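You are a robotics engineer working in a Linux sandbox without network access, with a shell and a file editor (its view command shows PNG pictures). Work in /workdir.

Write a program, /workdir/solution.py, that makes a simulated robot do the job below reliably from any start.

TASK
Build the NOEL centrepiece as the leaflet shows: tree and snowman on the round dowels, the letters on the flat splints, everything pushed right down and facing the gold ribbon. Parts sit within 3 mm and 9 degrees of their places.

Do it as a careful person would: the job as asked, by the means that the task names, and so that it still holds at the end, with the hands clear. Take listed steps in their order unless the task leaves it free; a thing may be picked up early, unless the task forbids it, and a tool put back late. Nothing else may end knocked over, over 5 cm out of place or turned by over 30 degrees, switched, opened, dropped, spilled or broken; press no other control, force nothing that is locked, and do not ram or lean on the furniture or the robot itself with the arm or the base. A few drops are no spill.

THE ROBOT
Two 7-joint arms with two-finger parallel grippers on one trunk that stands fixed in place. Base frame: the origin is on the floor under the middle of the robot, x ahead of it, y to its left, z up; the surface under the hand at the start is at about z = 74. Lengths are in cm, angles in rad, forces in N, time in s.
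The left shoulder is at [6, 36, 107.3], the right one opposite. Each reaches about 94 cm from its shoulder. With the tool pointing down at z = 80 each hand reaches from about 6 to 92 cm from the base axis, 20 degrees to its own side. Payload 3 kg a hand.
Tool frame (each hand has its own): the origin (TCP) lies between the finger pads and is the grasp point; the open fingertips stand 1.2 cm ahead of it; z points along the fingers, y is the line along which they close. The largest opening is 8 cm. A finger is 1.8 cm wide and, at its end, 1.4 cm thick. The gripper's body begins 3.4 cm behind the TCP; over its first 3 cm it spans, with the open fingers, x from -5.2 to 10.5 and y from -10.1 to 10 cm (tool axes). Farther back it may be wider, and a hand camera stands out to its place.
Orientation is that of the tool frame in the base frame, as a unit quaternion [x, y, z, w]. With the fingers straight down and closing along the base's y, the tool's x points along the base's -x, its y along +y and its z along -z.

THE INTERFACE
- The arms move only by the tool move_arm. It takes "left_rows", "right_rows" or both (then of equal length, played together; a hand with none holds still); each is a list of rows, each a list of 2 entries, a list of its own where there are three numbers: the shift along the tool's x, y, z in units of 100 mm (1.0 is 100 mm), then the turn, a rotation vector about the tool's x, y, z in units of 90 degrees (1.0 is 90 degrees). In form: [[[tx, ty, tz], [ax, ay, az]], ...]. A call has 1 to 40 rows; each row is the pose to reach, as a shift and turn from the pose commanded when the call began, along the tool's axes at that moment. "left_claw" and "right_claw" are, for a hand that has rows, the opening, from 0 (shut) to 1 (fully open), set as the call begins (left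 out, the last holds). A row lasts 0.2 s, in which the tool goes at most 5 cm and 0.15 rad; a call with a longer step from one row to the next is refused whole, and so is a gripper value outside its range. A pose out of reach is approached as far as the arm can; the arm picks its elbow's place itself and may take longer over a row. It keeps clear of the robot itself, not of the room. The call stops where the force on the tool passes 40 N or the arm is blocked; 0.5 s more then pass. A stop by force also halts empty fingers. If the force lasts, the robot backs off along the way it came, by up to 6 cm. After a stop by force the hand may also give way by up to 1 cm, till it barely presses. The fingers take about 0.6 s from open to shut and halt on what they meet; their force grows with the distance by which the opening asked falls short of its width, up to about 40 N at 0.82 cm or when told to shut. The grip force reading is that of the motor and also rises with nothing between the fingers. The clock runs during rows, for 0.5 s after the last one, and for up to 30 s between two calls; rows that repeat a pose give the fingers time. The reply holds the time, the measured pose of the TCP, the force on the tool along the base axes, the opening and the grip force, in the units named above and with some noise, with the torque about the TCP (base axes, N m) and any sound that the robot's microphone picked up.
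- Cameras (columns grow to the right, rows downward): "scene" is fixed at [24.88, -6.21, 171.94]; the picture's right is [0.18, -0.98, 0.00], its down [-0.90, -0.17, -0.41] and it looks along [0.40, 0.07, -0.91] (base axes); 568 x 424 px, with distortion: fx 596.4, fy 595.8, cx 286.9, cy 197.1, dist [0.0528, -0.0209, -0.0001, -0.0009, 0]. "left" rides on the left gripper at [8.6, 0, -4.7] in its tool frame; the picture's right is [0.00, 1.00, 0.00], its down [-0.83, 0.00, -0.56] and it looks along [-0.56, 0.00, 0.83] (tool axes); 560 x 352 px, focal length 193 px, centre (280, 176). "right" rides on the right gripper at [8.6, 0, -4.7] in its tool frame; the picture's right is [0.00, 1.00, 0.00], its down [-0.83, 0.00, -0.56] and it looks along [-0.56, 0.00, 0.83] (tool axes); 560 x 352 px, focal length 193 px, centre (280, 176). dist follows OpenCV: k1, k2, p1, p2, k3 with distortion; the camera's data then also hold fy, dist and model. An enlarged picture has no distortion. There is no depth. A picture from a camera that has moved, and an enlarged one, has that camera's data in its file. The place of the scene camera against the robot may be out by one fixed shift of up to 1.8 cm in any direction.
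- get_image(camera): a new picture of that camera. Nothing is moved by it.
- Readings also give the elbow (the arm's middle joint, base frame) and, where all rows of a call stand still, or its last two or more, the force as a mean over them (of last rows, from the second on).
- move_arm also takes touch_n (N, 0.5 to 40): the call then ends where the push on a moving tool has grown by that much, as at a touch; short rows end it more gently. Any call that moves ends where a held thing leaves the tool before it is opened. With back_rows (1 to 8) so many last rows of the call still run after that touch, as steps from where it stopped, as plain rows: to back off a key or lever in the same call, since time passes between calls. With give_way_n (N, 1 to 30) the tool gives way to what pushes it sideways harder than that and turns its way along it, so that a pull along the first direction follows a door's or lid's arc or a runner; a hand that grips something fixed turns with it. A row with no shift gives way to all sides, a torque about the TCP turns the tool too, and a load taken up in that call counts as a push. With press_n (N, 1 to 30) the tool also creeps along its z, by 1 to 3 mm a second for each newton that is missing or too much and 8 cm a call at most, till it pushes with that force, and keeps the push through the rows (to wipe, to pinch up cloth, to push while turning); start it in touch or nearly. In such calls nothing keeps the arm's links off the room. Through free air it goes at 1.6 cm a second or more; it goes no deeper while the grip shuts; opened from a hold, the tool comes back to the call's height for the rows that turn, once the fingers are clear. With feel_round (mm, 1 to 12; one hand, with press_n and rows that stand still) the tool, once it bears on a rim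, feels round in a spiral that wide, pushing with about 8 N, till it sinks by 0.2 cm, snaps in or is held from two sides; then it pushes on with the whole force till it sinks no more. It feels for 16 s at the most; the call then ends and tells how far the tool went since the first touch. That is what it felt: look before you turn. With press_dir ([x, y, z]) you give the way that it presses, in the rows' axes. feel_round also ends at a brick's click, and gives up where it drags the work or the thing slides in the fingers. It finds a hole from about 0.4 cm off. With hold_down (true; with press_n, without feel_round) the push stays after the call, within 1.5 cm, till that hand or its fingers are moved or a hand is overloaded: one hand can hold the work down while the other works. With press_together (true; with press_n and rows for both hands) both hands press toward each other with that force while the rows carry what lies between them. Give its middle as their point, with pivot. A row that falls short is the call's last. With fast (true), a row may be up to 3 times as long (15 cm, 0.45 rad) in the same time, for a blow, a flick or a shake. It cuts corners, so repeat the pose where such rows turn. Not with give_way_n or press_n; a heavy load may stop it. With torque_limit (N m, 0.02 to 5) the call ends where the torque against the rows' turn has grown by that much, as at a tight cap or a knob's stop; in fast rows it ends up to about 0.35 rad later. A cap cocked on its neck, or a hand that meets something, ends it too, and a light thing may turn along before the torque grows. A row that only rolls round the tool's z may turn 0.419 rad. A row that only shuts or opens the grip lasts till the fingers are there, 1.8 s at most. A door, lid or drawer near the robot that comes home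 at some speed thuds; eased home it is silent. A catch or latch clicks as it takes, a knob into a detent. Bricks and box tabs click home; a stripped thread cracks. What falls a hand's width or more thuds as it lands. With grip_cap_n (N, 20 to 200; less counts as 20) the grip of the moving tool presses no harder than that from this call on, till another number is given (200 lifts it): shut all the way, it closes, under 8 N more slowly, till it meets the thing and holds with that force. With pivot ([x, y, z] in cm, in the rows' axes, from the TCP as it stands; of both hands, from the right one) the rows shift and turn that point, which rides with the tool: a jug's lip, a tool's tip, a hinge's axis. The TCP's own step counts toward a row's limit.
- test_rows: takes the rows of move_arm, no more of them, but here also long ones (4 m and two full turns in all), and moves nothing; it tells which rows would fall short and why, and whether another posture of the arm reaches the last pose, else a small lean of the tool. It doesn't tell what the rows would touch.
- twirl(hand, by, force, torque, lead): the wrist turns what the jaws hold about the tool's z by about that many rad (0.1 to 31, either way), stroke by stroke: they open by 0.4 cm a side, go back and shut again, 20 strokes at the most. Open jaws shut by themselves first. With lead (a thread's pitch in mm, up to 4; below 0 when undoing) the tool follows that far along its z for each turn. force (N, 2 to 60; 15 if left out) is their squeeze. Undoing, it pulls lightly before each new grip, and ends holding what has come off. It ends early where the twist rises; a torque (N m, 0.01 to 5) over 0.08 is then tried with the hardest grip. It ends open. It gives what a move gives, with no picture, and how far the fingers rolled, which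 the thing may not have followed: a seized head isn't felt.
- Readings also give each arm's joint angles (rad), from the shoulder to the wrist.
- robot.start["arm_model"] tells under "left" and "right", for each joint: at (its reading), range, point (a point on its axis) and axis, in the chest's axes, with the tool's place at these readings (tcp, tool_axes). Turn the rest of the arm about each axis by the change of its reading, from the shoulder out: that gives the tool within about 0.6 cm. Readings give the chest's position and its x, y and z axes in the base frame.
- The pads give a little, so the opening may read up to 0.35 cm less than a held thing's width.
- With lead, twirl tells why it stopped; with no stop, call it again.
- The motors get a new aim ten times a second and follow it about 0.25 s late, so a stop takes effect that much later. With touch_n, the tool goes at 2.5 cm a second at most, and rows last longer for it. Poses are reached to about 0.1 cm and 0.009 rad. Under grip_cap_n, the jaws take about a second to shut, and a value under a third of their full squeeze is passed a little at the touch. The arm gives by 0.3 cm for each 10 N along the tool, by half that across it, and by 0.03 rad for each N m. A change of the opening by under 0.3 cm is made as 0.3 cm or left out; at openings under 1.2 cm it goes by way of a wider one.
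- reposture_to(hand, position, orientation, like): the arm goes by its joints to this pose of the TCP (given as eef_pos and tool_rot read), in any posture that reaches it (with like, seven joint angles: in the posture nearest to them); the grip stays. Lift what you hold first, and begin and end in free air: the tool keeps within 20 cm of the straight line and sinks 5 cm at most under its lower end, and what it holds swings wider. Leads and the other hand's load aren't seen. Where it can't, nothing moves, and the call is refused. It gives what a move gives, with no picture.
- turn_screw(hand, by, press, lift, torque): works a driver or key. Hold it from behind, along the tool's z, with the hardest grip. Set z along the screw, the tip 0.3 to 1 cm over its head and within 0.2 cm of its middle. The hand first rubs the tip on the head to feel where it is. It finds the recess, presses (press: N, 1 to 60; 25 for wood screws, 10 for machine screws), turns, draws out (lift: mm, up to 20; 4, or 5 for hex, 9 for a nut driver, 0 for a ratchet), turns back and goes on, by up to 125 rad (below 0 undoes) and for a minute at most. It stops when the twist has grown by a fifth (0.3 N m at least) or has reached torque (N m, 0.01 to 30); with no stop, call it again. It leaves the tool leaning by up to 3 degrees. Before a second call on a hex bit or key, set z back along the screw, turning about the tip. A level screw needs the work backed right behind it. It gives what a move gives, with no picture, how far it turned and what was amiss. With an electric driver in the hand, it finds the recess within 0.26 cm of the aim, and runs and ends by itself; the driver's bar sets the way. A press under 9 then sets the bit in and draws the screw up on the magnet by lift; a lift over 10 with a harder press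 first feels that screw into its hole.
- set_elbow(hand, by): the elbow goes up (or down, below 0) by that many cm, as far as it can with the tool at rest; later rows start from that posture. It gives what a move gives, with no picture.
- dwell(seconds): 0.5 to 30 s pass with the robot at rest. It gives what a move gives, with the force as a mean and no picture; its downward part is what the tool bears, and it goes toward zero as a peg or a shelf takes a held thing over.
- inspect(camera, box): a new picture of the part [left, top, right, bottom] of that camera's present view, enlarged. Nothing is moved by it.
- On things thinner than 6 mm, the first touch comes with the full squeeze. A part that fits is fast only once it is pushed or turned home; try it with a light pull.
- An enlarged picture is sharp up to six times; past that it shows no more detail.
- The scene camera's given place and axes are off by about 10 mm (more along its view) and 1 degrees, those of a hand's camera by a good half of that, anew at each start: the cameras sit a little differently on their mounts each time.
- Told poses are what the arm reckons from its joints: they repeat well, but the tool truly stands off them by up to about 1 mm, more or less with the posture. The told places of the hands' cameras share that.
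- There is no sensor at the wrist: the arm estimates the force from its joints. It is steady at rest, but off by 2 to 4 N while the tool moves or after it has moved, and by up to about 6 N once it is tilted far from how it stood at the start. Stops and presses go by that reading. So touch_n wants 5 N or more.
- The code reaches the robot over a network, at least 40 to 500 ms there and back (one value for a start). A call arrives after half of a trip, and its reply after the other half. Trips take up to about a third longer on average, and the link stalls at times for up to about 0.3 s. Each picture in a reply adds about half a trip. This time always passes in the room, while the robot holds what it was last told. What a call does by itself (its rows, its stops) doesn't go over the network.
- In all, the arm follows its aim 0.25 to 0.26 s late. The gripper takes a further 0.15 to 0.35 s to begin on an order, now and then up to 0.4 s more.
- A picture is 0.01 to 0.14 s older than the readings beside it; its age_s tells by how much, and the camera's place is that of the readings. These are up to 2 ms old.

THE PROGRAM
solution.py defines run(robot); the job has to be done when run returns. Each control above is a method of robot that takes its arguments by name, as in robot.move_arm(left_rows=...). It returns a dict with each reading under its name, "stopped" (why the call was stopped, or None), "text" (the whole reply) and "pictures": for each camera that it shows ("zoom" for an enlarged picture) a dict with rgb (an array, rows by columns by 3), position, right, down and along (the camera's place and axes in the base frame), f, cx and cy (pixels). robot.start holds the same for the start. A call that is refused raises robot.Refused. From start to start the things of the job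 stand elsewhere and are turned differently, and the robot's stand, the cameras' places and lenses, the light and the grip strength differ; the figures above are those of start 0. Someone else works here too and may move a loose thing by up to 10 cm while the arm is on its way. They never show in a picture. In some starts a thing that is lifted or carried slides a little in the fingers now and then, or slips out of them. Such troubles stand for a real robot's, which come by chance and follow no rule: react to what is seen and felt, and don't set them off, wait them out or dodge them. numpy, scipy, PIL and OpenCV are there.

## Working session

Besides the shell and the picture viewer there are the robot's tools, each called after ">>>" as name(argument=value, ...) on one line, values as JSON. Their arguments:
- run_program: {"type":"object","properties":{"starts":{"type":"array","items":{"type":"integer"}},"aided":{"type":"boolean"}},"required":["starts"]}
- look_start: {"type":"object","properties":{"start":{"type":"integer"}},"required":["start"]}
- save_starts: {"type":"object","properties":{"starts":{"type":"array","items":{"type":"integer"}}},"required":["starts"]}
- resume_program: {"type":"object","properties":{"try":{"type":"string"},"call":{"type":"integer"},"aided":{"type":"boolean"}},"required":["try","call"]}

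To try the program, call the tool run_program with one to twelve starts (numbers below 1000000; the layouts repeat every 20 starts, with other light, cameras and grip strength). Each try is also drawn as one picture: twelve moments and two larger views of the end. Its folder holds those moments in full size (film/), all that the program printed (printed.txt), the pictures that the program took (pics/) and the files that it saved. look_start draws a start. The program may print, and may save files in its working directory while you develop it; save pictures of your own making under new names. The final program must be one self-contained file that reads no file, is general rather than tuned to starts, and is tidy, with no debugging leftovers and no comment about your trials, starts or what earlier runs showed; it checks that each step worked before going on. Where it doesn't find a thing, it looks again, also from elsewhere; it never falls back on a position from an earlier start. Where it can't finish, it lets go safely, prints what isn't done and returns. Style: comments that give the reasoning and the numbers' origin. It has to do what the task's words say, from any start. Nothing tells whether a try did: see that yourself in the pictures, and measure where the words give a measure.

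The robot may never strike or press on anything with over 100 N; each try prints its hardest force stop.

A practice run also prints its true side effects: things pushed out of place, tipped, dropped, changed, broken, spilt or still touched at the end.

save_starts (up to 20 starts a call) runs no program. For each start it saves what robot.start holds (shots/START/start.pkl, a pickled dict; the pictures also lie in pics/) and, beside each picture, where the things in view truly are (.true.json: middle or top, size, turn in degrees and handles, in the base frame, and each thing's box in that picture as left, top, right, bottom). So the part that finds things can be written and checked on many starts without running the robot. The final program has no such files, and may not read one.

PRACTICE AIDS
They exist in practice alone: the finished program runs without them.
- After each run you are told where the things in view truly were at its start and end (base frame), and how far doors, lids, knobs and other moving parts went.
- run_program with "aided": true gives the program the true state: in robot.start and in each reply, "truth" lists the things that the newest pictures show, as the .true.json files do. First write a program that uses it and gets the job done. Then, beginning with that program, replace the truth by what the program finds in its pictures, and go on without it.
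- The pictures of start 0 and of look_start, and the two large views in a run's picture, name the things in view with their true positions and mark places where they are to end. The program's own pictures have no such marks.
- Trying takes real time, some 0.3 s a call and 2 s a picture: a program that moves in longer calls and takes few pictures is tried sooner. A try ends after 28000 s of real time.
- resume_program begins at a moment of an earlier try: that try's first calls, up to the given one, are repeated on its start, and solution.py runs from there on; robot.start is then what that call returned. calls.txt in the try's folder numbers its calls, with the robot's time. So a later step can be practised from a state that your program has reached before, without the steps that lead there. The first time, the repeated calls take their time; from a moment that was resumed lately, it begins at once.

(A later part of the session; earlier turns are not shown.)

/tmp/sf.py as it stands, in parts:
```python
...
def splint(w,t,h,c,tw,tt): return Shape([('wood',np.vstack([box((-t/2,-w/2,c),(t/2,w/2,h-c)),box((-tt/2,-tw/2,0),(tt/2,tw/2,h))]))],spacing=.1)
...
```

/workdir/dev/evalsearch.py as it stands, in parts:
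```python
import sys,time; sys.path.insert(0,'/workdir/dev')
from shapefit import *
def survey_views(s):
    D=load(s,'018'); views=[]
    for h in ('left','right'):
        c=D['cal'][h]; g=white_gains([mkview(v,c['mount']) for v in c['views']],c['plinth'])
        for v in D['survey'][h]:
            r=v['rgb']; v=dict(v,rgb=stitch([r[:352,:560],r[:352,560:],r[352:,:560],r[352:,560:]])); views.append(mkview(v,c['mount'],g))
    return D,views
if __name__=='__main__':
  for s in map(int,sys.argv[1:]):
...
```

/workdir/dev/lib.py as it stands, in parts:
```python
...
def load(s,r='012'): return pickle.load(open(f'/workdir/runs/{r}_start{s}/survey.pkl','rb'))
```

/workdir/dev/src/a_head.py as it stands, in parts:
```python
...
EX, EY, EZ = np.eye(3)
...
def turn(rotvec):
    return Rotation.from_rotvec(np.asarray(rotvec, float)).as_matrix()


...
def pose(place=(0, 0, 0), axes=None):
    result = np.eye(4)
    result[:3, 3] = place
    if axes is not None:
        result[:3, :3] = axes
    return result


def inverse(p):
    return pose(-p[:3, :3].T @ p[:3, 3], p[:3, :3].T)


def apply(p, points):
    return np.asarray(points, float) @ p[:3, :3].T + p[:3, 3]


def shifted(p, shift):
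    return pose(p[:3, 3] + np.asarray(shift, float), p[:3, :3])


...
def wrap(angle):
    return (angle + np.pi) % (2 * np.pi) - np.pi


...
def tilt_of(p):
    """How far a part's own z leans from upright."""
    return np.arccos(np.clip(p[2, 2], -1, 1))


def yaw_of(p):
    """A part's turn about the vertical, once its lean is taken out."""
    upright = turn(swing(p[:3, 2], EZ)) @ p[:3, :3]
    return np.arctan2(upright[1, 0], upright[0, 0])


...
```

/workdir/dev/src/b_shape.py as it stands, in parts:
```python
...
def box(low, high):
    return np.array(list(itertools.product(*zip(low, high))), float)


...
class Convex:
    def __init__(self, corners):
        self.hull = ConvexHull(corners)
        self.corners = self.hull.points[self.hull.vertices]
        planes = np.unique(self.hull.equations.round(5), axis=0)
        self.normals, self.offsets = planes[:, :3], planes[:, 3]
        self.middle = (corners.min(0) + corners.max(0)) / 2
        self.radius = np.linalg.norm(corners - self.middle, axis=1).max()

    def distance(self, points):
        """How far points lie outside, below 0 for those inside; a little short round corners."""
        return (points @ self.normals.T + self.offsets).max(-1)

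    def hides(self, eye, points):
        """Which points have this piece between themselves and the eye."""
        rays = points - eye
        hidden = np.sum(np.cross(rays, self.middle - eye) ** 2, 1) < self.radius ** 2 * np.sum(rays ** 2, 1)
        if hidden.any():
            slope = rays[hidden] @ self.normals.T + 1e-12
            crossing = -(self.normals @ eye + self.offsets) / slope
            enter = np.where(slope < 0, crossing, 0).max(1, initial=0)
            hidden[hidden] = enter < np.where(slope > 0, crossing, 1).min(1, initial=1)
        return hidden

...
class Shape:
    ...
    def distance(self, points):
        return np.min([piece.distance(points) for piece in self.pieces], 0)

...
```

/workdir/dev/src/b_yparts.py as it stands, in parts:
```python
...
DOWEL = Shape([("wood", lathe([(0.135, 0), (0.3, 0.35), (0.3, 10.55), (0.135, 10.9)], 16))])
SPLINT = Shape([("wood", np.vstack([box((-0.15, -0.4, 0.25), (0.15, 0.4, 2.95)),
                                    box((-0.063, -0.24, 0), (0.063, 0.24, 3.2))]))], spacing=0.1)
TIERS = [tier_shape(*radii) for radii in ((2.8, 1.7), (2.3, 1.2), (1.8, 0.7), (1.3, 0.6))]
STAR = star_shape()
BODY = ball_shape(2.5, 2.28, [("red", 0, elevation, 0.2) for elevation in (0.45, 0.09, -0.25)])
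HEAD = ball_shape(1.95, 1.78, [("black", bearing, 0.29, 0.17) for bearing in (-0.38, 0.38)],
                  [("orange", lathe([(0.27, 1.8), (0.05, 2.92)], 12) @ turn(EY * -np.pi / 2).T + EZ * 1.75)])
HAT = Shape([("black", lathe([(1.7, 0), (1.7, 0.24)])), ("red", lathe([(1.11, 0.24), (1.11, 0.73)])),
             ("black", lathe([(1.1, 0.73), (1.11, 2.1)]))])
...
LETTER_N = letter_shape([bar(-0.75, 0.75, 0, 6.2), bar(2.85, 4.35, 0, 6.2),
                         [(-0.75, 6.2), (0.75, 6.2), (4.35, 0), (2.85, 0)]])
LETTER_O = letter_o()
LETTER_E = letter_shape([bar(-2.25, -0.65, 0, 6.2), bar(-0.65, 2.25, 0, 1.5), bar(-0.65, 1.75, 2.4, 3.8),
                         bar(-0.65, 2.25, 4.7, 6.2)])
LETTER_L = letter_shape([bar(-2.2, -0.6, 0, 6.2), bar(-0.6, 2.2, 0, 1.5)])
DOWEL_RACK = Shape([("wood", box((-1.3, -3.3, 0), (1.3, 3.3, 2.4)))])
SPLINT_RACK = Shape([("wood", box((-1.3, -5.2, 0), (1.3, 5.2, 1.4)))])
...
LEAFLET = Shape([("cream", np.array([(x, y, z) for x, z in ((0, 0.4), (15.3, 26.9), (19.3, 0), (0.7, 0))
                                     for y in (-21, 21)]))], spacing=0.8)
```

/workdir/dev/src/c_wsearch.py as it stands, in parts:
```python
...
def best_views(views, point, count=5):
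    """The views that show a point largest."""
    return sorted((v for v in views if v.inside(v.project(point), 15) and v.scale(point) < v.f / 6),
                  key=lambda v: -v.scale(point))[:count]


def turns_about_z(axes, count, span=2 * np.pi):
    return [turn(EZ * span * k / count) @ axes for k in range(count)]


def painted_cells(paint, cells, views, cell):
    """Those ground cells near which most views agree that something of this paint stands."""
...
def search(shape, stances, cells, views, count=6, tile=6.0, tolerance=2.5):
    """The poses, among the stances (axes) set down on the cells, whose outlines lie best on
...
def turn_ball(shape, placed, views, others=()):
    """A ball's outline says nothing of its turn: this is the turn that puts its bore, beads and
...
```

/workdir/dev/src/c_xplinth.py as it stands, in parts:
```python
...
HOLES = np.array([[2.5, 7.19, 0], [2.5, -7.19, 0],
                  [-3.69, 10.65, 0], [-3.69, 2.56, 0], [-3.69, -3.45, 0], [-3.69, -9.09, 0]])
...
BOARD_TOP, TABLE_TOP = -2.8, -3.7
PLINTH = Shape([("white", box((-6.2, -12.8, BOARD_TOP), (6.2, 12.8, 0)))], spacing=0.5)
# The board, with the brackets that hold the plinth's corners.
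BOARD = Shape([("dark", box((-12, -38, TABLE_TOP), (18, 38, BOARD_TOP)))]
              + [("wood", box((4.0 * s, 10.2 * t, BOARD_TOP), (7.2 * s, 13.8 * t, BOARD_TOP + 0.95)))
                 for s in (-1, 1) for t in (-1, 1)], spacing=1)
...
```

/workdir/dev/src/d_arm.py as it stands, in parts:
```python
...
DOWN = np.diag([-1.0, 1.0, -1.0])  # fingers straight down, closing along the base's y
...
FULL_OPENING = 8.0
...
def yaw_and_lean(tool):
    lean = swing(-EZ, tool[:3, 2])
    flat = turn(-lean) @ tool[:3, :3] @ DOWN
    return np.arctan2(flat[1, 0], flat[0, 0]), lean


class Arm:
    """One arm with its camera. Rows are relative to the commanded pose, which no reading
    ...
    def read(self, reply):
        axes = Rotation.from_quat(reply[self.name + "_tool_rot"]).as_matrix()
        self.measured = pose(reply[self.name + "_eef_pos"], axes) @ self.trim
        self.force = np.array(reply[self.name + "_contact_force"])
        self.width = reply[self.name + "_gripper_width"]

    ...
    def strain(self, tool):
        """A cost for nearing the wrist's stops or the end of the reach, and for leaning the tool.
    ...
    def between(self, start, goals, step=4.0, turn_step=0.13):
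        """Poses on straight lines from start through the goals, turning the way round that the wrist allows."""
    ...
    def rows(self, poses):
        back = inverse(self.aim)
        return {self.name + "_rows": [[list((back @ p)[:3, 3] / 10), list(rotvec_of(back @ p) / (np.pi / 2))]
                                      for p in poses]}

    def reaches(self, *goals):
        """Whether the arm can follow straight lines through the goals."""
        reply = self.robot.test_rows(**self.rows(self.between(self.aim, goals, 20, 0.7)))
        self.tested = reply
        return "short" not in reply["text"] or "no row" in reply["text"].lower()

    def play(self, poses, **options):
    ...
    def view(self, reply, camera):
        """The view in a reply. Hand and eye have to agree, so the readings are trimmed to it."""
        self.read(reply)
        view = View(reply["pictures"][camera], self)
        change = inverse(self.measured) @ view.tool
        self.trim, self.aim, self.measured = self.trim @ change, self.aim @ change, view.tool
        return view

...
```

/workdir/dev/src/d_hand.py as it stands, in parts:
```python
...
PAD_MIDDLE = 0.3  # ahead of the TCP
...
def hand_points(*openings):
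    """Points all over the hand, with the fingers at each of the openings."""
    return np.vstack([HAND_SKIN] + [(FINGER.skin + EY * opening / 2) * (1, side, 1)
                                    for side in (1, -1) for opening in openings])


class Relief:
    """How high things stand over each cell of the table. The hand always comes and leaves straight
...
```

>>> run_program(starts=[0])

```text
start 0: the program ran to its end; ended at 3 s after 7 calls; force stops 0; side effects: none; picture: runs/019_start0/film.png
truly, at the start (base frame, cm): round bamboo dowel middle [74.1, 23.9, 80.4], turned -90.0 degrees; round bamboo dowel middle [74.3, 20.1, 80.4], turned -90.0 degrees; flat bamboo splint middle [54.3, 26.8, 76.5], turned -90.0 degrees; flat bamboo splint middle [54.3, 24.2, 76.5], turned -90.0 degrees; flat bamboo splint middle [54.3, 21.6, 76.5], turned -90.0 degrees; flat bamboo splint middle [54.3, 19.0, 76.5], turned -90.0 degrees; largest green tree tier middle [65.8, 14.0, 75.9], turned -90.0 degrees; large green tree tier middle [48.1, 20.3, 75.7], turned 165.0 degrees; small green tree tier middle [68.3, 23.6, 75.9], turned 31.0 degrees; smallest green tree tier middle [60.3, 19.5, 75.9], turned -107.0 degrees; gold tree star middle [74.2, 12.0, 77.1], turned -90.0 degrees; snowman body middle [74.2, -21.5, 77.1], turned -90.0 degrees; snowman head middle [67.8, -34.7, 76.6], turned 95.0 degrees; black snowman hat middle [63.3, -42.0, 75.9], turned 147.0 degrees; red letter n middle [60.4, -30.0, 78.0], turned 110.0 degrees; red letter o middle [56.3, -25.4, 78.0], turned -90.0 degrees
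truly, at the end (base frame, cm): round bamboo dowel middle [74.1, 23.9, 80.4], turned -90.0 degrees; round bamboo dowel middle [74.3, 20.1, 80.4], turned -90.0 degrees; flat bamboo splint middle [54.3, 26.8, 76.5], turned -90.0 degrees; flat bamboo splint middle [54.3, 24.2, 76.5], turned -90.0 degrees; flat bamboo splint middle [54.3, 21.6, 76.5], turned -90.0 degrees; flat bamboo splint middle [54.3, 19.0, 76.5], turned -90.0 degrees; largest green tree tier middle [65.8, 14.0, 75.9], turned -90.0 degrees; large green tree tier middle [48.1, 20.3, 75.7], turned 165.0 degrees; small green tree tier middle [68.3, 23.6, 75.9], turned 31.0 degrees; smallest green tree tier middle [60.3, 19.5, 75.9], turned -107.0 degrees; gold tree star middle [74.2, 12.0, 77.1], turned -90.0 degrees; snowman body middle [74.2, -21.5, 77.1], turned -90.0 degrees; snowman head middle [67.8, -34.7, 76.6], turned 95.0 degrees; black snowman hat middle [63.3, -42.0, 75.9], turned 147.0 degrees; red letter n middle [60.4, -30.0, 78.0], turned 110.0 degrees; red letter o middle [56.3, -25.4, 78.0], turned -90.0 degrees
{'stopped': None, 'text': 'every row is in reach', 'every row is in reach': ''}
{'stopped': None, 'text': 'left hand would fall short: row 3 (row 3: the arm is stretched; short by 6.1 cm and 0.0 rad; no clear posture reaches the last pose from here)', 'left hand would fall short': 'row 3 (row 3: the arm is stretched; short by 6.1 cm and 0.0 rad; no clear posture reaches the last pose from here)'}
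{'stopped': None, 'text': 'left hand would fall short: row 5, 6 (row 5: joint 2, 7 at its end (1 is at the shoulder); short by 0.5 cm and 0.576 rad; another posture of the arm reaches the last pose)', 'left hand would fall short': 'row 5, 6 (row 5: joint 2, 7 at its end (1 is at the shoulder); short by 0.5 cm and 0.576 rad; another posture of the arm reaches the last pose)'}
{'stopped': None, 'text': 'every row is in reach', 'every row is in reach': ''}
['stopped', 'text', 'taken', 'pictures']
['stopped', 'text', '2.35 times; it has an f, cx and cy of its own', 'pictures']
```

```bash
cd /workdir/dev
python3 - <<'E'
def sub(f,a,b,n=1):
    s=open(f).read(); assert a in s,(f,a); open(f,'w').write(s.replace(a,b,n))
sub('src/d_arm.py','''        reply = self.robot.test_rows(**self.rows(self.between(self.aim, goals, 20, 0.7)))
        self.tested = reply
        return "short" not in reply["text"] or "no row" in reply["text"].lower()
''','''        return "fall short" not in self.robot.test_rows(**self.rows(self.between(self.aim, goals, 20, 0.7)))["text"]
''')
sub('src/d_arm.py','''        self.read(reply)
        view = View''','''        view = View''')
E
cat > src/e_bench.py <<'E'
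# ---------------------------------------------------------------- what is on the table

UPRIGHT = [np.eye(3)]
LEANING = UPRIGHT + turns_about_z(turn(EX * 0.42), 8)  # a flat part may lie across the board's edge
ANY_BEARING = np.arange(24) * np.pi / 12
ACROSS, ALONG = (np.pi / 2, -np.pi / 2), (0, np.pi)  # closing on a part's front and back, or on its sides
PITCHES = np.radians((0, 12, -12, 24, -24, 36, -36, 48, -48, 58, -58))
HOLE_DEPTH = 2.1

Grip = namedtuple("Grip", "tool width shut cost")  # the tool's pose in the part's frame


def grips(point, bearings, width, squash=None, cost=0.0, facing=0.0):
    """Ways to close across a width with the pads' middle at a point of a part. Foam is squashed
    by so much; without a squash the jaws shut with their least force. Facing is the cost of
    a camera that can't see the part's front."""
    found = []
    for bearing, pitch in itertools.product(bearings, PITCHES):
        axes = turn(EZ * bearing) @ turn(EY * pitch) @ DOWN
        found.append(Grip(pose(point - PAD_MIDDLE * axes[:, 2], axes), width, width - squash if squash else 0,
                          cost + facing * (1 - np.cos(bearing)) / 2))
    return found


class Thing:
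    """Something to be found in the pictures. Its pose is None as long as that is unknown."""

    def __init__(self, name, shape, stances):
        self.name, self.shape, self.stances = name, shape, stances
        self.pose = self.last_place = None

    def place(self):
        return apply(self.pose, self.shape.middle)

    def lose(self):
        self.last_place, self.pose = self.place(), None


class Part(Thing):
    """A piece of the kit. Its seat is in the plinth's frame, on a peg or in a hole. It fits in
    that many turns (symmetry), and may be let go that far over its seat to slide down (slide)."""

    def __init__(self, name, shape, stances, symmetry, holds, seat, peg=None, slide=0.0, foam=True):
        super().__init__(name, shape, stances)
        self.symmetry, self.grips, self.seat = symmetry, holds, np.asarray(seat, float)
        self.peg, self.slide, self.foam = peg, slide, foam
        self.height = shape.corners[:, 2].max()
        # How far it travels from its first touch of the peg or the hole to its seat.
        self.depth = peg.seat[2] + peg.height - self.seat[2] if peg else HOLE_DEPTH
        self.done = False

    def turns(self, placed):
        """The poses that look the same as this one."""
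        return [pose(placed[:3, 3], placed[:3, :3] @ axes) for axes in turns_about_z(np.eye(3), self.symmetry)]


def tier(name, shape, level, dowel):
    # The pads have to reach the rim, which is only 0.7 high. A deep squash squeezes big round
    # parts out sideways, so these get about 6 N. The palm meets the dowel before the lower tiers
    # are down: once they are 1.5 cm on, they slide the rest.
    width = 2 * shape.corners[:, 0].max()
    squash = 1.15 if width > 3 else None
    holds = grips(EZ * 1.1, ANY_BEARING, width, squash) + grips(EZ * 1.35, ANY_BEARING, width, squash, 0.5)
    return Part(name, shape, LEANING, 24, holds, HOLES[0] + EZ * level, dowel, slide=7.3 - level)


def letter(name, shape, symmetry, splint, tops, side):
    """A letter is held on its faces near one of its tops, or on its sides: (middle, height, width)."""
    holds = [grip for u in tops for z in (5.3, 5.8) for grip in grips((0, -u, z), ACROSS, 2.0, cost=0.1 * abs(u) + z - 5.3)]
    holds += grips((0, -side[0], side[1]), ALONG, side[2], 1.1 if side[2] > 3 else None, 0.6)
    stances = turns_about_z(np.eye(3), 30 // symmetry, 2 * np.pi / symmetry)
    return Part(name, shape, stances, symmetry, holds, splint.seat + EZ * HOLE_DEPTH, splint)


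def kit():
    """The parts in the leaflet's order. Among the splints and the letters that is free: the palm
    has no room beside the snowman, so the splint and the letter there are held by their sides,
    which needs an empty rack for the one and no neighbour for the other."""
    dowels = [Part(f"the {name}'s dowel", DOWEL, [], 24, grips(EZ * 8.8, ANY_BEARING, 0.6),
                   hole - EZ * HOLE_DEPTH, slide=0.5, foam=False) for name, hole in zip(("tree", "snowman"), HOLES)]
    splint_holds = grips(EZ * 3.0, ACROSS, 0.3) + grips(EZ * 3.0, ALONG, 0.8, cost=0.8)
    n, o, e, l = (Part(f"the {name}'s splint", SPLINT, [], 2, splint_holds, hole - EZ * HOLE_DEPTH, slide=0.6, foam=False)
                  for name, hole in zip("NOEL", HOLES[2:]))
    tiers = [tier(f"the {size} tier", shape, 2 * k, dowels[0])
             for k, (size, shape) in enumerate(zip(("largest", "large", "small", "smallest"), TIERS))]
    clear_of_nose = [bearing for bearing in ANY_BEARING if abs(np.sin(bearing)) < 0.72]
    return [*dowels, *tiers,
            Part("the star", STAR, turns_about_z(np.eye(3), 12, np.pi), 2, grips(EZ * 3.2, ACROSS, 1.0),
                 HOLES[0] + EZ * 8, dowels[0], foam=False),
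            Part("the body", BODY, UPRIGHT, 1, grips(EZ * 2.28, ANY_BEARING, 5.0, 1.3, facing=0.8),
                 HOLES[1], dowels[1], slide=4.0),
            Part("the head", HEAD, UPRIGHT, 1, grips(EZ * 1.78, clear_of_nose, 3.9, 1.3, facing=0.8),
                 HOLES[1] + EZ * 4.5, dowels[1], slide=0.5),
            Part("the hat", HAT, LEANING, 24, grips(EZ * 1.4, ANY_BEARING, 2.22) + grips(EZ * 1.7, ANY_BEARING, 2.22, cost=0.3),
                 HOLES[1] + EZ * 8, dowels[1]),
            o, n, e, l,
            letter("the N", LETTER_N, 1, n, (0, 3.6), (1.8, 5.0, 5.1)),
            letter("the L", LETTER_L, 1, l, (-1.4,), (-1.4, 5.2, 1.6)),
            letter("the O", LETTER_O, 2, o, (0, -0.8, 0.8), (0, 4.0, 5.1)),
            letter("the E", LETTER_E, 1, e, (0, -1.35, 1.35), (0, 5.3, 4.5))]


def overlap(a, b):
    """Whether two (shape, pose) pairs claim the same room."""
    (one, here), (other, there) = a, b
    if np.linalg.norm(apply(here, one.middle) - apply(there, other.middle)) > one.radius + other.radius:
        return False
    return (other.distance(apply(inverse(there) @ here, one.core)).min() < 0
            or one.distance(apply(inverse(here) @ there, other.core)).min() < 0)


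class Bench:
    """Where everything stands, as last seen."""
    CELL = 0.3
    SURE = 0.45  # a shape is there if this share of its edges shows; chance gives up to about a third

    def __init__(self, plinth):
        self.frame = pose(plinth[:3, 3], turn(EZ * yaw_of(plinth)))
        self.parts = kit()
        self.leaflet = Thing("the leaflet", LEAFLET, [turn(EZ * yaw) for yaw in np.radians(np.arange(-21, 22, 1.5))])
        stances = turns_about_z(np.eye(3), 18, np.pi)
        # Each rack with what it holds and where.
        self.racks = [(Thing("the dowels' rack", DOWEL_RACK, stances), DOWEL, (1.92, -1.92)),
                      (Thing("the splints' rack", SPLINT_RACK, stances), SPLINT, (-3.9, -1.3, 1.3, 3.9))]
        self.things = [self.leaflet, *(rack for rack, _, _ in self.racks), *self.parts]

    def solids(self, *but):
        """The shape and pose of all that is known."""
        return [(BOARD, self.frame), (PLINTH, self.frame)] + [
            (thing.shape, thing.pose) for thing in self.things if thing.pose is not None and thing not in but]

    def relief(self, *but):
        return Relief(self.solids(*but), self.frame[2, 3] + TABLE_TOP)

    def cells(self, low, high, cell):
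        """Points on the table, the board and the plinth, in a rectangle of the plinth's frame."""
        grid = np.mgrid[low[0]:high[0]:cell, low[1]:high[1]:cell].reshape(2, -1).T
        off_board, off_plinth = np.max(np.abs(grid - (3, 0)) - (15, 38), 1), np.max(np.abs(grid) - (6.2, 12.8), 1)
        levels = ((TABLE_TOP, off_board > -1), (BOARD_TOP, (off_board < 1) & (off_plinth > 0)), (0, off_plinth < 1))
        return apply(self.frame, np.vstack([np.insert(grid[where], 2, z, 1) for z, where in levels]))

    def seat(self, part):
        return self.frame @ pose(part.seat)

    def fit(self, thing, guess, views, **options):
        return fit(thing.shape, guess, views, self.solids(thing, self.leaflet)[1:], **options)

    def candidates(self, thing, cells, views):
        """Scored poses for a thing that clash with nothing known."""
        found = []
        for guess in search(thing.shape, thing.stances, cells, views):
            chosen = best_views(views, apply(guess, thing.shape.middle))
            placed, score, seen = self.fit(thing, guess, chosen, spread=(0.5, 0.5, 0.5, 0.2, 0.2, 0.2))
            if (score > self.SURE and seen > 3 * thing.shape.radius
                    and not any(overlap((thing.shape, placed), solid) for solid in self.solids())):
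                found.append((score, thing, placed))
        return found

    def find_leaflet(self, views):
        cells = self.cells((24, -20), (44, 20), 0.5)
        fits = [fit(LEAFLET, guess, views, reaches=(1, 0.6, 0.3, 0.2), spread=(1, 1, 0.1, 0.005, 0.005, 0.05))
                for guess in search(LEAFLET, self.leaflet.stances, cells, views, tile=40)]
        placed, score, _ = max(fits, key=lambda entry: entry[1], default=(None, 0, 0))
        if score > self.SURE:
            self.leaflet.pose = placed

    def find_in_racks(self, views):
        for rack, shape, places in self.racks:
            sticks = [part for part in self.parts if part.shape is shape]
            for stick, y in zip(sticks, places if rack.pose is not None else ()):
                if stick.pose is None:
                    guess = rack.pose @ pose((0, y, 0))
                    placed, score, _ = self.fit(stick, guess, best_views(views, apply(guess, shape.middle)),
                                                spread=(0.1, 0.1, 0.1, 0.04, 0.04, 0.05), pivot=np.zeros(3))
                    if score > 0.8 * self.SURE:  # wood shows poorly against its rack
                        stick.pose = placed

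    def find(self, views):
        """Looks for all that is missing. A small letter or tier also fits on a bigger one, so things of
        one paint are shared out among their candidates together."""
        if self.leaflet.pose is None:
            self.find_leaflet(views)
        missing = [thing for thing in self.things[1:] if thing.pose is None and thing.stances]
        ground = self.cells((-18, -50), (32, 50), self.CELL)
        for paint in dict.fromkeys(thing.shape.paint for thing in missing):
            cells = painted_cells(paint, ground, views, self.CELL)
            options = [self.candidates(thing, cells, views) for thing in missing if thing.shape.paint == paint]
            shares = ([entry for entry in share if entry] for share in itertools.product(*([*o, None] for o in options)))
            for share in sorted(shares, key=lambda share: -sum(entry[0] for entry in share)):
                if not any(overlap((a.shape, here), (b.shape, there))
                           for (_, a, here), (_, b, there) in itertools.combinations(share, 2)):
                    for _, thing, placed in share:
                        thing.pose = placed
                    break
        for thing in (thing for thing in missing if thing.pose is not None):
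            chosen = best_views(views, thing.place())
            if thing.shape.paint == "white":
                thing.pose = turn_ball(thing.shape, thing.pose, chosen, self.solids(thing))
            thing.pose = self.settled(thing, self.fit(thing, thing.pose, chosen, reaches=(0.25, 0.15, 0.1),
                                                      spread=(0.2, 0.2, 0.2, 0.1, 0.1, 0.1))[0])
        self.find_in_racks(views)

    @staticmethod
    def settled(thing, placed):
        """A thing that seems to lean by under 7 degrees stands upright."""
        if tilt_of(placed) > 0.12:
            return placed
        return pose(apply(placed, thing.shape.middle), turn(EZ * yaw_of(placed))) @ pose(-thing.shape.middle)

    def refit(self, thing, views):
        """Fits a thing where it last stood. Returns whether it is there; one that is hidden is taken to be."""
        placed, score, seen = self.fit(thing, thing.pose, views, spread=(0.3, 0.3, 0.07, 0.03, 0.03, 0.1))
        if seen > 2 * thing.shape.radius:
            if score < 0.75 * self.SURE:
                thing.lose()
            else:
                thing.pose = placed
        return thing.pose is not None

    def faults(self, part, placed):
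        """What is wrong with a part's pose, by the task's 3 mm and 9 degrees less what a fit may be out."""
        off = apply(inverse(self.frame), apply(placed, part.shape.middle)) - part.seat - part.shape.middle
        turned = min(abs(wrap(yaw_of(p) - yaw_of(self.frame))) for p in part.turns(placed)) if part.symmetry < 3 else 0
        return [text for text, wrong in (("not pushed down", abs(off[2]) > 0.3), ("off its place", np.hypot(*off[:2]) > 0.45),
                                         ("turned", turned > 0.11), ("leaning", tilt_of(placed) > 0.14)) if wrong]
E
cat > src/f_plan.py <<'E'
# ---------------------------------------------------------------- choosing a grip

# The goal is the part's pose. The hand opens to `opening`, and lets go `rise` over the goal.
Plan = namedtuple("Plan", "cost arm part grip opening goal rise")
TOUCH, GAP = 0.25, 0.05  # the hand keeps at least this far from things: sideways, and over them


def crowding(relief, points):
    """A cost for coming close to things."""
    return sum(cost for berth, cost in ((0.5, 1.0), (0.75, 0.4), (1.25, 0.2)) if relief.rise(points, berth) > 0)


class Planner:
    """Weighs the ways to take one part from one pose to another."""

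    def __init__(self, bench, arms, part):
        self.bench, self.arms, self.part = bench, arms, part
        self.around = bench.relief(part)
        self.hands, self.releases = {}, {}

    def hand(self, tool, *openings):
        if openings not in self.hands:
            self.hands[openings] = hand_points(*openings)
        return apply(tool, self.hands[openings])

    def grasps(self, start):
        """(cost, grip, opening) for each grip that has room with the part at a pose."""
        itself = Relief([(self.part.shape, start)], 0)
        for grip in self.part.grips:
            options = []
            for room, cost in ((0.7, 0), (0.4, 0.5)):
                opening = min(grip.width + 2 * room, FULL_OPENING)
                points = self.hand(start @ grip.tool, opening)
                closed = self.hand(start @ grip.tool, grip.width)
                if max(self.around.rise(points, TOUCH), self.around.rise(closed, 0), itself.rise(points, 0)) < -GAP:
                    options.append((grip.cost + cost + crowding(self.around, points), grip, opening))
            if options:
                yield min(options, key=lambda option: option[0])

    def release(self, tool, grip, slide):
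        """The cost of letting go with the tool at a pose, how far it has to stay above it, and each arm's strain."""
        key = (np.round(tool, 2) + 0.0).tobytes(), grip.width, slide
        if key not in self.releases:
            points = self.hand(tool, grip.width, grip.width + 2 * LET_GO)
            rise = max(self.around.rise(points, TOUCH) + GAP, 0)
            cost = 0.1 * rise + crowding(self.around, points + EZ * (rise + GAP)) if rise <= slide else np.inf
            self.releases[key] = cost, rise, [arm.strain(shifted(tool, EZ * rise)) for arm in self.arms]
        return self.releases[key]

    def plans(self, start, goals, slide=0.0):
        """The ways from a pose to any of the goals, the best first."""
        found = []
        for cost, grip, opening in self.grasps(start):
            for k, arm in enumerate(self.arms):
                taking = cost + arm.strain(start @ grip.tool)
                for goal in goals if taking < np.inf else ():
                    leaving, rise, strains = self.release(goal @ grip.tool, grip, slide)
                    if leaving + strains[k] < np.inf:
                        found.append(Plan(taking + leaving + strains[k], arm, self.part, grip, opening, goal, rise))
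        return sorted(found, key=lambda plan: plan.cost)

    def to_seat(self, start):
        return self.plans(start, self.part.turns(self.bench.seat(self.part)), self.part.slide)

    def free_spots(self, count=4):
        """Points on the board with the most room round them, near ones first, 5 cm apart or more."""
        bench = self.bench
        cells = apply(bench.frame, np.mgrid[-8:15:1.0, -34:35:1.0, BOARD_TOP:0:9].reshape(3, -1).T)
        vacant = np.uint8(self.around.grown[0] < cells[0, 2] + 0.1)
        room = cv2.distanceTransform(vacant, cv2.DIST_L2, 5)[tuple(self.around.cells(cells).T)] * Relief.CELL
        merit = np.minimum(room, 7) - 0.1 * np.linalg.norm(cells - self.part.place(), axis=1)
        spots = []
        for k in np.argsort(-merit):
            if room[k] > 4 and len(spots) < count and all(np.linalg.norm(cells[k] - spot) >= 5 for spot in spots):
                spots.append(cells[k])
        return spots

    def stood_on(self, spot):
        """The part standing on a spot, in eight turns."""
        return [pose(spot - axes @ (self.part.shape.middle * (1, 1, 0)), axes) for axes in turns_about_z(np.eye(3), 8)]
E
sed -i 's/^TOUCH, GAP = 0.25, 0.05 .*/&\nLET_GO = 0.3  # how far each finger opens past a part to let it go/' src/f_plan.py
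cat > evalplan.py <<'E'
import sys,time; sys.path.insert(0,'/workdir/dev')
from evalsearch import *
import os
class R:
    start={n+k:v for n in('left','right') for k,v in (('_tool_rot',[0,1,0,0]),('_eef_pos',[50,0,100]),('_contact_force',[0,0,0]),('_gripper_width',8))}
arms=[]; arms+=[Arm(R,'left',arms),Arm(R,'right',arms)]
def bench_of(s):
    D,views=survey_views(s); b=Bench(D['cal']['left']['plinth']); f=f'/tmp/bench{s}.pkl'
    if os.path.exists(f):
        for t,p in zip(b.things,pickle.load(open(f,'rb'))): t.pose=p
    else:
        t0=time.time(); b.find(views); print('find %.1f'%(time.time()-t0),'missing',[t.name for t in b.things if t.pose is None])
        pickle.dump([t.pose for t in b.things],open(f,'wb'))
    return b
def say(p):
    g=p.grip.tool; y,l=yaw_and_lean(p.goal@g)
    return f"{p.part.name[4:]:16s} {p.arm.name[0]} cost {p.cost:.2f} w {p.grip.width:.1f} open {p.opening:.1f} at {(g[:3,3]+.3*g[:3,2]).round(1)} put yaw {np.degrees(y):.0f} lean {np.degrees(l[:2]).round()} rise {p.rise:.2f}"
if __name__=='__main__':
  for s in map(int,sys.argv[1:]):
    b=bench_of(s); print('start',s)
    for part in b.parts:
        t0=time.time(); P=Planner(b,arms,part).to_seat(part.pose)
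        print(say(P[0]) if P else part.name+' NONE',len(P),'%.1fs'%(time.time()-t0))
        part.pose=b.seat(part)
E
python3 evalplan.py 0
```

```text
find 56.0 missing ['the hat']
start 0
tree's dowel     l cost 0.14 w 0.6 open 2.0 at [0.  0.  8.8] put yaw -75 lean [-12.  -3.] rise 0.00 2922 1.2s
snowman's dowel  l cost 0.40 w 0.6 open 2.0 at [0.  0.  8.8] put yaw -45 lean [-8. -9.] rise 0.00 3562 1.4s
largest tier     l cost 0.43 w 5.6 open 7.0 at [0.  0.  1.1] put yaw -75 lean [ 0. -0.] rise 4.25 4242 1.5s
large tier       l cost 0.55 w 4.6 open 6.0 at [0.  0.  1.1] put yaw -105 lean [12. -3.] rise 2.21 4166 1.6s
small tier       l cost 0.04 w 3.6 open 5.0 at [0.  0.  1.1] put yaw -75 lean [ 0. -0.] rise 0.25 3810 1.6s
smallest tier    l cost 0.21 w 2.6 open 4.0 at [0.  0.  1.1] put yaw -75 lean [ 0. -0.] rise 0.00 6570 1.8s
star             l cost 0.49 w 1.0 open 2.4 at [0.  0.  3.2] put yaw -90 lean [ 0. -0.] rise 0.00 11 0.1s
body             r cost 0.60 w 5.0 open 6.4 at [0.  0.  2.3] put yaw 15 lean [ 0. -0.] rise 3.07 35 0.6s
head             r cost 0.54 w 3.9 open 5.3 at [0.  0.  1.8] put yaw 0 lean [-0. 12.] rise 0.00 11 0.3sTraceback (most recent call last):
  File "/workdir/dev/evalplan.py", line 22, in <module>
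    t0=time.time(); P=Planner(b,arms,part).to_seat(part.pose)
                      ~~~~~~~~~~~~~~~~~~~~~~~~~~~~^^^^^^^^^^^
  File "/workdir/dev/src/f_plan.py", line 64, in to_seat
    return self.plans(start, self.part.turns(self.bench.seat(self.part)), self.part.slide)
           ~~~~~~~~~~^^^^^^^^^^^^^^^^^^^^^^^^^^^^^^^^^^^^^^^^^^^^^^^^^^^^^^^^^^^^^^^^^^^^^
  File "/workdir/dev/src/f_plan.py", line 54, in plans
    for cost, grip, opening in self.grasps(start):
                               ~~~~~~~~~~~^^^^^^^
  File "/workdir/dev/src/f_plan.py", line 29, in grasps
    itself = Relief([(self.part.shape, start)], 0)
  File "/workdir/dev/src/d_hand.py", line 39, in __init__
    corners = self.cells(apply(placed, piece.corners))
                         ~~~~~^^^^^^^^^^^^^^^^^^^^^^^
  File "/workdir/dev/src/a_head.py", line 43, in apply
    return np.asarray(points, float) @ p[:3, :3].T + p[:3, 3]
                                       ~^^^^^^^^
TypeError: 'NoneType' object is not subscriptable
```

```bash
cd /workdir/dev
cat > sub.py <<'E'
def sub(f,a,b,n=1):
    f='/workdir/dev/'+f
    s=open(f).read(); assert a in s,(f,a); assert n!=1 or s.count(a)==1,('many',f,a); open(f,'w').write(s.replace(a,b))
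E
python3 - <<'E'
from sub import sub
sub('src/e_bench.py','''    return (other.distance(apply(inverse(there) @ here, one.core)).min() < 0
            or one.distance(apply(inverse(here) @ there, other.core)).min() < 0)
''','''    return other.holds(apply(inverse(there) @ here, one.core)) or one.holds(apply(inverse(here) @ there, other.core))
''')
sub('src/b_shape.py','''    def hides(self, eye, points):
        return np.any(''','''    def holds(self, points):
        """Whether any of the points lies well inside: a quarter of the way to a piece's middle."""
        return any(piece.distance(points).min() < piece.distance(piece.middle) / 4 for piece in self.pieces)

    def hides(self, eye, points):
        return np.any(''')
sub('src/c_xplinth.py','box((-12, -38, TABLE_TOP), (18, 38, BOARD_TOP))','box((-12, -38, TABLE_TOP - 3), (18, 38, BOARD_TOP))')
sub('src/b_shape.py','self.middle = (corners.min(0) + corners.max(0)) / 2\n        self.radius = np.linalg.norm(corners','self.middle = self.corners.mean(0)\n        self.radius = np.linalg.norm(corners')
E
rm /tmp/bench*.pkl; (python3 evalplan.py 0 1 3 > /tmp/o1 2>&1 &  python3 evalplan.py 11 14 17 > /tmp/o2 2>&1; wait); head -20 /tmp/o1; cat /tmp/o1 /tmp/o2 | tail -n +21| grep -E "find|start|NONE|^N|^L|^O|^E|Error|cost [1-9]"
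```

```text
find 56.3 missing []
start 0
tree's dowel     l cost 0.14 w 0.6 open 2.0 at [0.  0.  8.8] put yaw -75 lean [-12.  -3.] rise 0.00 2922 1.2s
snowman's dowel  l cost 0.40 w 0.6 open 2.0 at [0.  0.  8.8] put yaw -45 lean [-8. -9.] rise 0.00 3562 1.5s
largest tier     l cost 0.43 w 5.6 open 7.0 at [0.  0.  1.1] put yaw -75 lean [ 0. -0.] rise 4.25 4242 1.6s
large tier       l cost 0.55 w 4.6 open 6.0 at [0.  0.  1.1] put yaw -105 lean [12. -3.] rise 2.21 4166 1.7s
small tier       l cost 0.04 w 3.6 open 5.0 at [0.  0.  1.1] put yaw -75 lean [ 0. -0.] rise 0.25 3810 1.8s
smallest tier    l cost 0.21 w 2.6 open 4.0 at [0.  0.  1.1] put yaw -75 lean [ 0. -0.] rise 0.00 6570 1.9s
star             l cost 0.49 w 1.0 open 2.4 at [0.  0.  3.2] put yaw -90 lean [ 0. -0.] rise 0.00 11 0.1s
body             r cost 0.60 w 5.0 open 6.4 at [0.  0.  2.3] put yaw 15 lean [ 0. -0.] rise 3.07 35 0.6s
head             r cost 0.54 w 3.9 open 5.3 at [0.  0.  1.8] put yaw 0 lean [-0. 12.] rise 0.00 11 0.4s
hat              r cost 0.22 w 2.2 open 3.6 at [0.  0.  1.4] put yaw 60 lean [ 0. -0.] rise 0.00 2655 1.6s
O's splint       l cost 0.37 w 0.3 open 1.7 at [0. 0. 3.] put yaw -90 lean [12.  0.] rise 0.22 5 0.2s
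N's splint       l cost 0.79 w 0.3 open 1.7 at [0. 0. 3.] put yaw -90 lean [-24.  -0.] rise 0.35 2 0.2s
E's splint       l cost 0.79 w 0.3 open 1.7 at [0. 0. 3.] put yaw -90 lean [-24.  -0.] rise 0.45 2 0.2s
L's splint       l cost 1.43 w 0.8 open 2.2 at [0. 0. 3.] put yaw 0 lean [  0. -24.] rise 0.35 11 0.2s
N                r cost 1.77 w 2.0 open 3.4 at [0.  0.  5.3] put yaw 90 lean [-24.  -0.] rise 0.00 11 0.4s
L                r cost 0.80 w 1.6 open 3.0 at [0.  1.4 5.2] put yaw -180 lean [  0. -12.] rise 0.00 8 0.3s
O                r cost 0.23 w 2.0 open 3.4 at [0.  0.8 5.3] put yaw 90 lean [12.  0.] rise 0.00 15 0.5s
the E NONE 0 0.6s
find 62.0 missing []
start 1
large tier       l cost 1.22 w 4.6 open 6.0 at [0.  0.  1.4] put yaw -75 lean [ 0. -0.] rise 2.00 1304 1.6s
star             l cost 1.73 w 1.0 open 2.4 at [0.  0.  3.2] put yaw -90 lean [24.  0.] rise 0.00 5 0.1s
O's splint       r cost 0.37 w 0.3 open 1.7 at [0. 0. 3.] put yaw 90 lean [12.  0.] rise 0.22 7 0.2s
N's splint       l cost 1.51 w 0.3 open 1.7 at [0. 0. 3.] put yaw -90 lean [-24.  -0.] rise 0.35 6 0.2s
E's splint       l cost 1.33 w 0.3 open 1.7 at [0. 0. 3.] put yaw -90 lean [-24.  -0.] rise 0.45 3 0.2s
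L's splint       l cost 1.50 w 0.8 open 2.2 at [0. 0. 3.] put yaw 0 lean [  0. -24.] rise 0.35 9 0.2s
N                r cost 0.78 w 5.1 open 6.5 at [ 0.  -1.8  5. ] put yaw 0 lean [  0. -12.] rise 0.00 16 0.5s
L                r cost 0.77 w 1.6 open 3.0 at [0.  1.4 5.2] put yaw -180 lean [  0. -12.] rise 0.00 4 0.3s
O                l cost 0.22 w 2.0 open 3.4 at [0.  0.8 5.3] put yaw -90 lean [12.  0.] rise 0.00 32 0.7s
E                l cost 0.82 w 2.0 open 3.4 at [0.  0.  5.3] put yaw -90 lean [-12.  -0.] rise 0.00 22 0.7s
find 55.6 missing []
start 3
body             r cost 1.61 w 5.0 open 6.4 at [0.  0.  2.3] put yaw 105 lean [ 0. -0.] rise 3.07 42 0.7s
head             r cost 4.39 w 3.9 open 5.3 at [0.  0.  1.8] put yaw -45 lean [34. 34.] rise 0.00 1 0.3s
O's splint       l cost 0.38 w 0.3 open 1.7 at [0. 0. 3.] put yaw -90 lean [12. -0.] rise 0.22 4 0.2s
N's splint       l cost 0.80 w 0.3 open 1.7 at [0. 0. 3.] put yaw -90 lean [-24.   0.] rise 0.35 9 0.2s
E's splint       l cost 0.80 w 0.3 open 1.7 at [0. 0. 3.] put yaw -90 lean [-24.   0.] rise 0.45 2 0.2s
L's splint       l cost 1.42 w 0.8 open 2.2 at [0. 0. 3.] put yaw -0 lean [ -0. -24.] rise 0.35 9 0.2s
N                l cost 1.69 w 2.0 open 3.4 at [0.  0.  5.3] put yaw -90 lean [-24.   0.] rise 0.00 6 0.4s
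L                r cost 0.77 w 1.6 open 3.0 at [0.  1.4 5.2] put yaw 180 lean [ -0. -12.] rise 0.00 12 0.3s
O                r cost 0.23 w 2.0 open 3.4 at [0.  0.8 5.3] put yaw 90 lean [12. -0.] rise 0.00 30 0.6s
E                r cost 0.28 w 2.0 open 3.4 at [0.  1.4 5.3] put yaw 90 lean [-12.   0.] rise 0.00 15 0.6s
find 57.3 missing []
start 11
O's splint       r cost 0.36 w 0.3 open 1.7 at [0. 0. 3.] put yaw 90 lean [12.  0.] rise 0.22 5 0.2s
N's splint       l cost 0.93 w 0.3 open 1.7 at [0. 0. 3.] put yaw -90 lean [-24.  -0.] rise 0.35 3 0.2s
E's splint       l cost 0.91 w 0.3 open 1.7 at [0. 0. 3.] put yaw -90 lean [-24.  -0.] rise 0.45 2 0.2s
L's splint       l cost 1.43 w 0.8 open 2.2 at [0. 0. 3.] put yaw 0 lean [  0. -24.] rise 0.35 11 0.2s
N                r cost 0.79 w 5.1 open 6.5 at [ 0.  -1.8  5. ] put yaw 0 lean [  0. -12.] rise 0.00 10 0.3s
L                r cost 1.88 w 1.6 open 2.4 at [0.  1.4 5.2] put yaw 0 lean [  0. -12.] rise 0.00 8 0.3s
O                r cost 0.25 w 2.0 open 3.4 at [ 0.  -0.8  5.3] put yaw 90 lean [12.  0.] rise 0.00 57 0.6s
E                r cost 0.35 w 2.0 open 3.4 at [0.  0.  5.3] put yaw 90 lean [-12.  -0.] rise 0.00 22 0.7s
find 61.4 missing []
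start 14
star             l cost 1.62 w 1.0 open 2.4 at [0.  0.  3.2] put yaw -90 lean [24. -0.] rise 0.00 6 0.1s
head             r cost 2.32 w 3.9 open 5.3 at [0.  0.  1.8] put yaw -45 lean [17. 17.] rise 0.00 2 0.3s
O's splint       r cost 0.56 w 0.3 open 1.7 at [0. 0. 3.] put yaw 90 lean [12. -0.] rise 0.22 3 0.2s
N's splint       l cost 0.88 w 0.3 open 1.7 at [0. 0. 3.] put yaw -90 lean [-24.   0.] rise 0.35 4 0.2s
E's splint       l cost 0.92 w 0.3 open 1.7 at [0. 0. 3.] put yaw -90 lean [-24.   0.] rise 0.45 3 0.2s
L's splint       l cost 1.43 w 0.8 open 2.2 at [0. 0. 3.] put yaw -0 lean [ -0. -24.] rise 0.35 4 0.2s
N                r cost 0.78 w 2.0 open 3.4 at [0.  0.  5.3] put yaw 90 lean [-24.   0.] rise 0.00 14 0.5s
L                r cost 0.97 w 1.6 open 3.0 at [0.  1.4 5.2] put yaw -0 lean [ -0. -12.] rise 0.00 9 0.3s
O                l cost 0.24 w 2.0 open 3.4 at [0.  0.8 5.3] put yaw -90 lean [12. -0.] rise 0.00 28 0.6s
the E NONE 0 0.6s
find 57.9 missing []
start 17
small tier       r cost 1.42 w 3.6 open 5.0 at [0.  0.  1.4] put yaw 90 lean [-12.   0.] rise 0.00 1865 1.8s
O's splint       r cost 0.37 w 0.3 open 1.7 at [0. 0. 3.] put yaw 90 lean [12. -0.] rise 0.22 5 0.2s
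N's splint       l cost 0.92 w 0.3 open 1.7 at [0. 0. 3.] put yaw -90 lean [-24.   0.] rise 0.35 3 0.2s
E's splint       l cost 0.92 w 0.3 open 1.7 at [0. 0. 3.] put yaw -90 lean [-24.   0.] rise 0.45 2 0.2s
L's splint       l cost 1.43 w 0.8 open 2.2 at [0. 0. 3.] put yaw -0 lean [ -0. -24.] rise 0.35 11 0.2s
N                r cost 0.80 w 5.1 open 6.5 at [ 0.  -1.8  5. ] put yaw -0 lean [ -0. -12.] rise 0.00 6 0.4s
L                r cost 0.80 w 1.6 open 3.0 at [0.  1.4 5.2] put yaw -0 lean [ -0. -12.] rise 0.00 12 0.3s
O                l cost 0.25 w 2.0 open 3.4 at [0.  0.8 5.3] put yaw -90 lean [12. -0.] rise 0.00 64 0.7s
E                l cost 0.89 w 2.0 open 3.4 at [0.  1.4 5.3] put yaw -90 lean [-12.   0.] rise 0.00 22 0.7s
```

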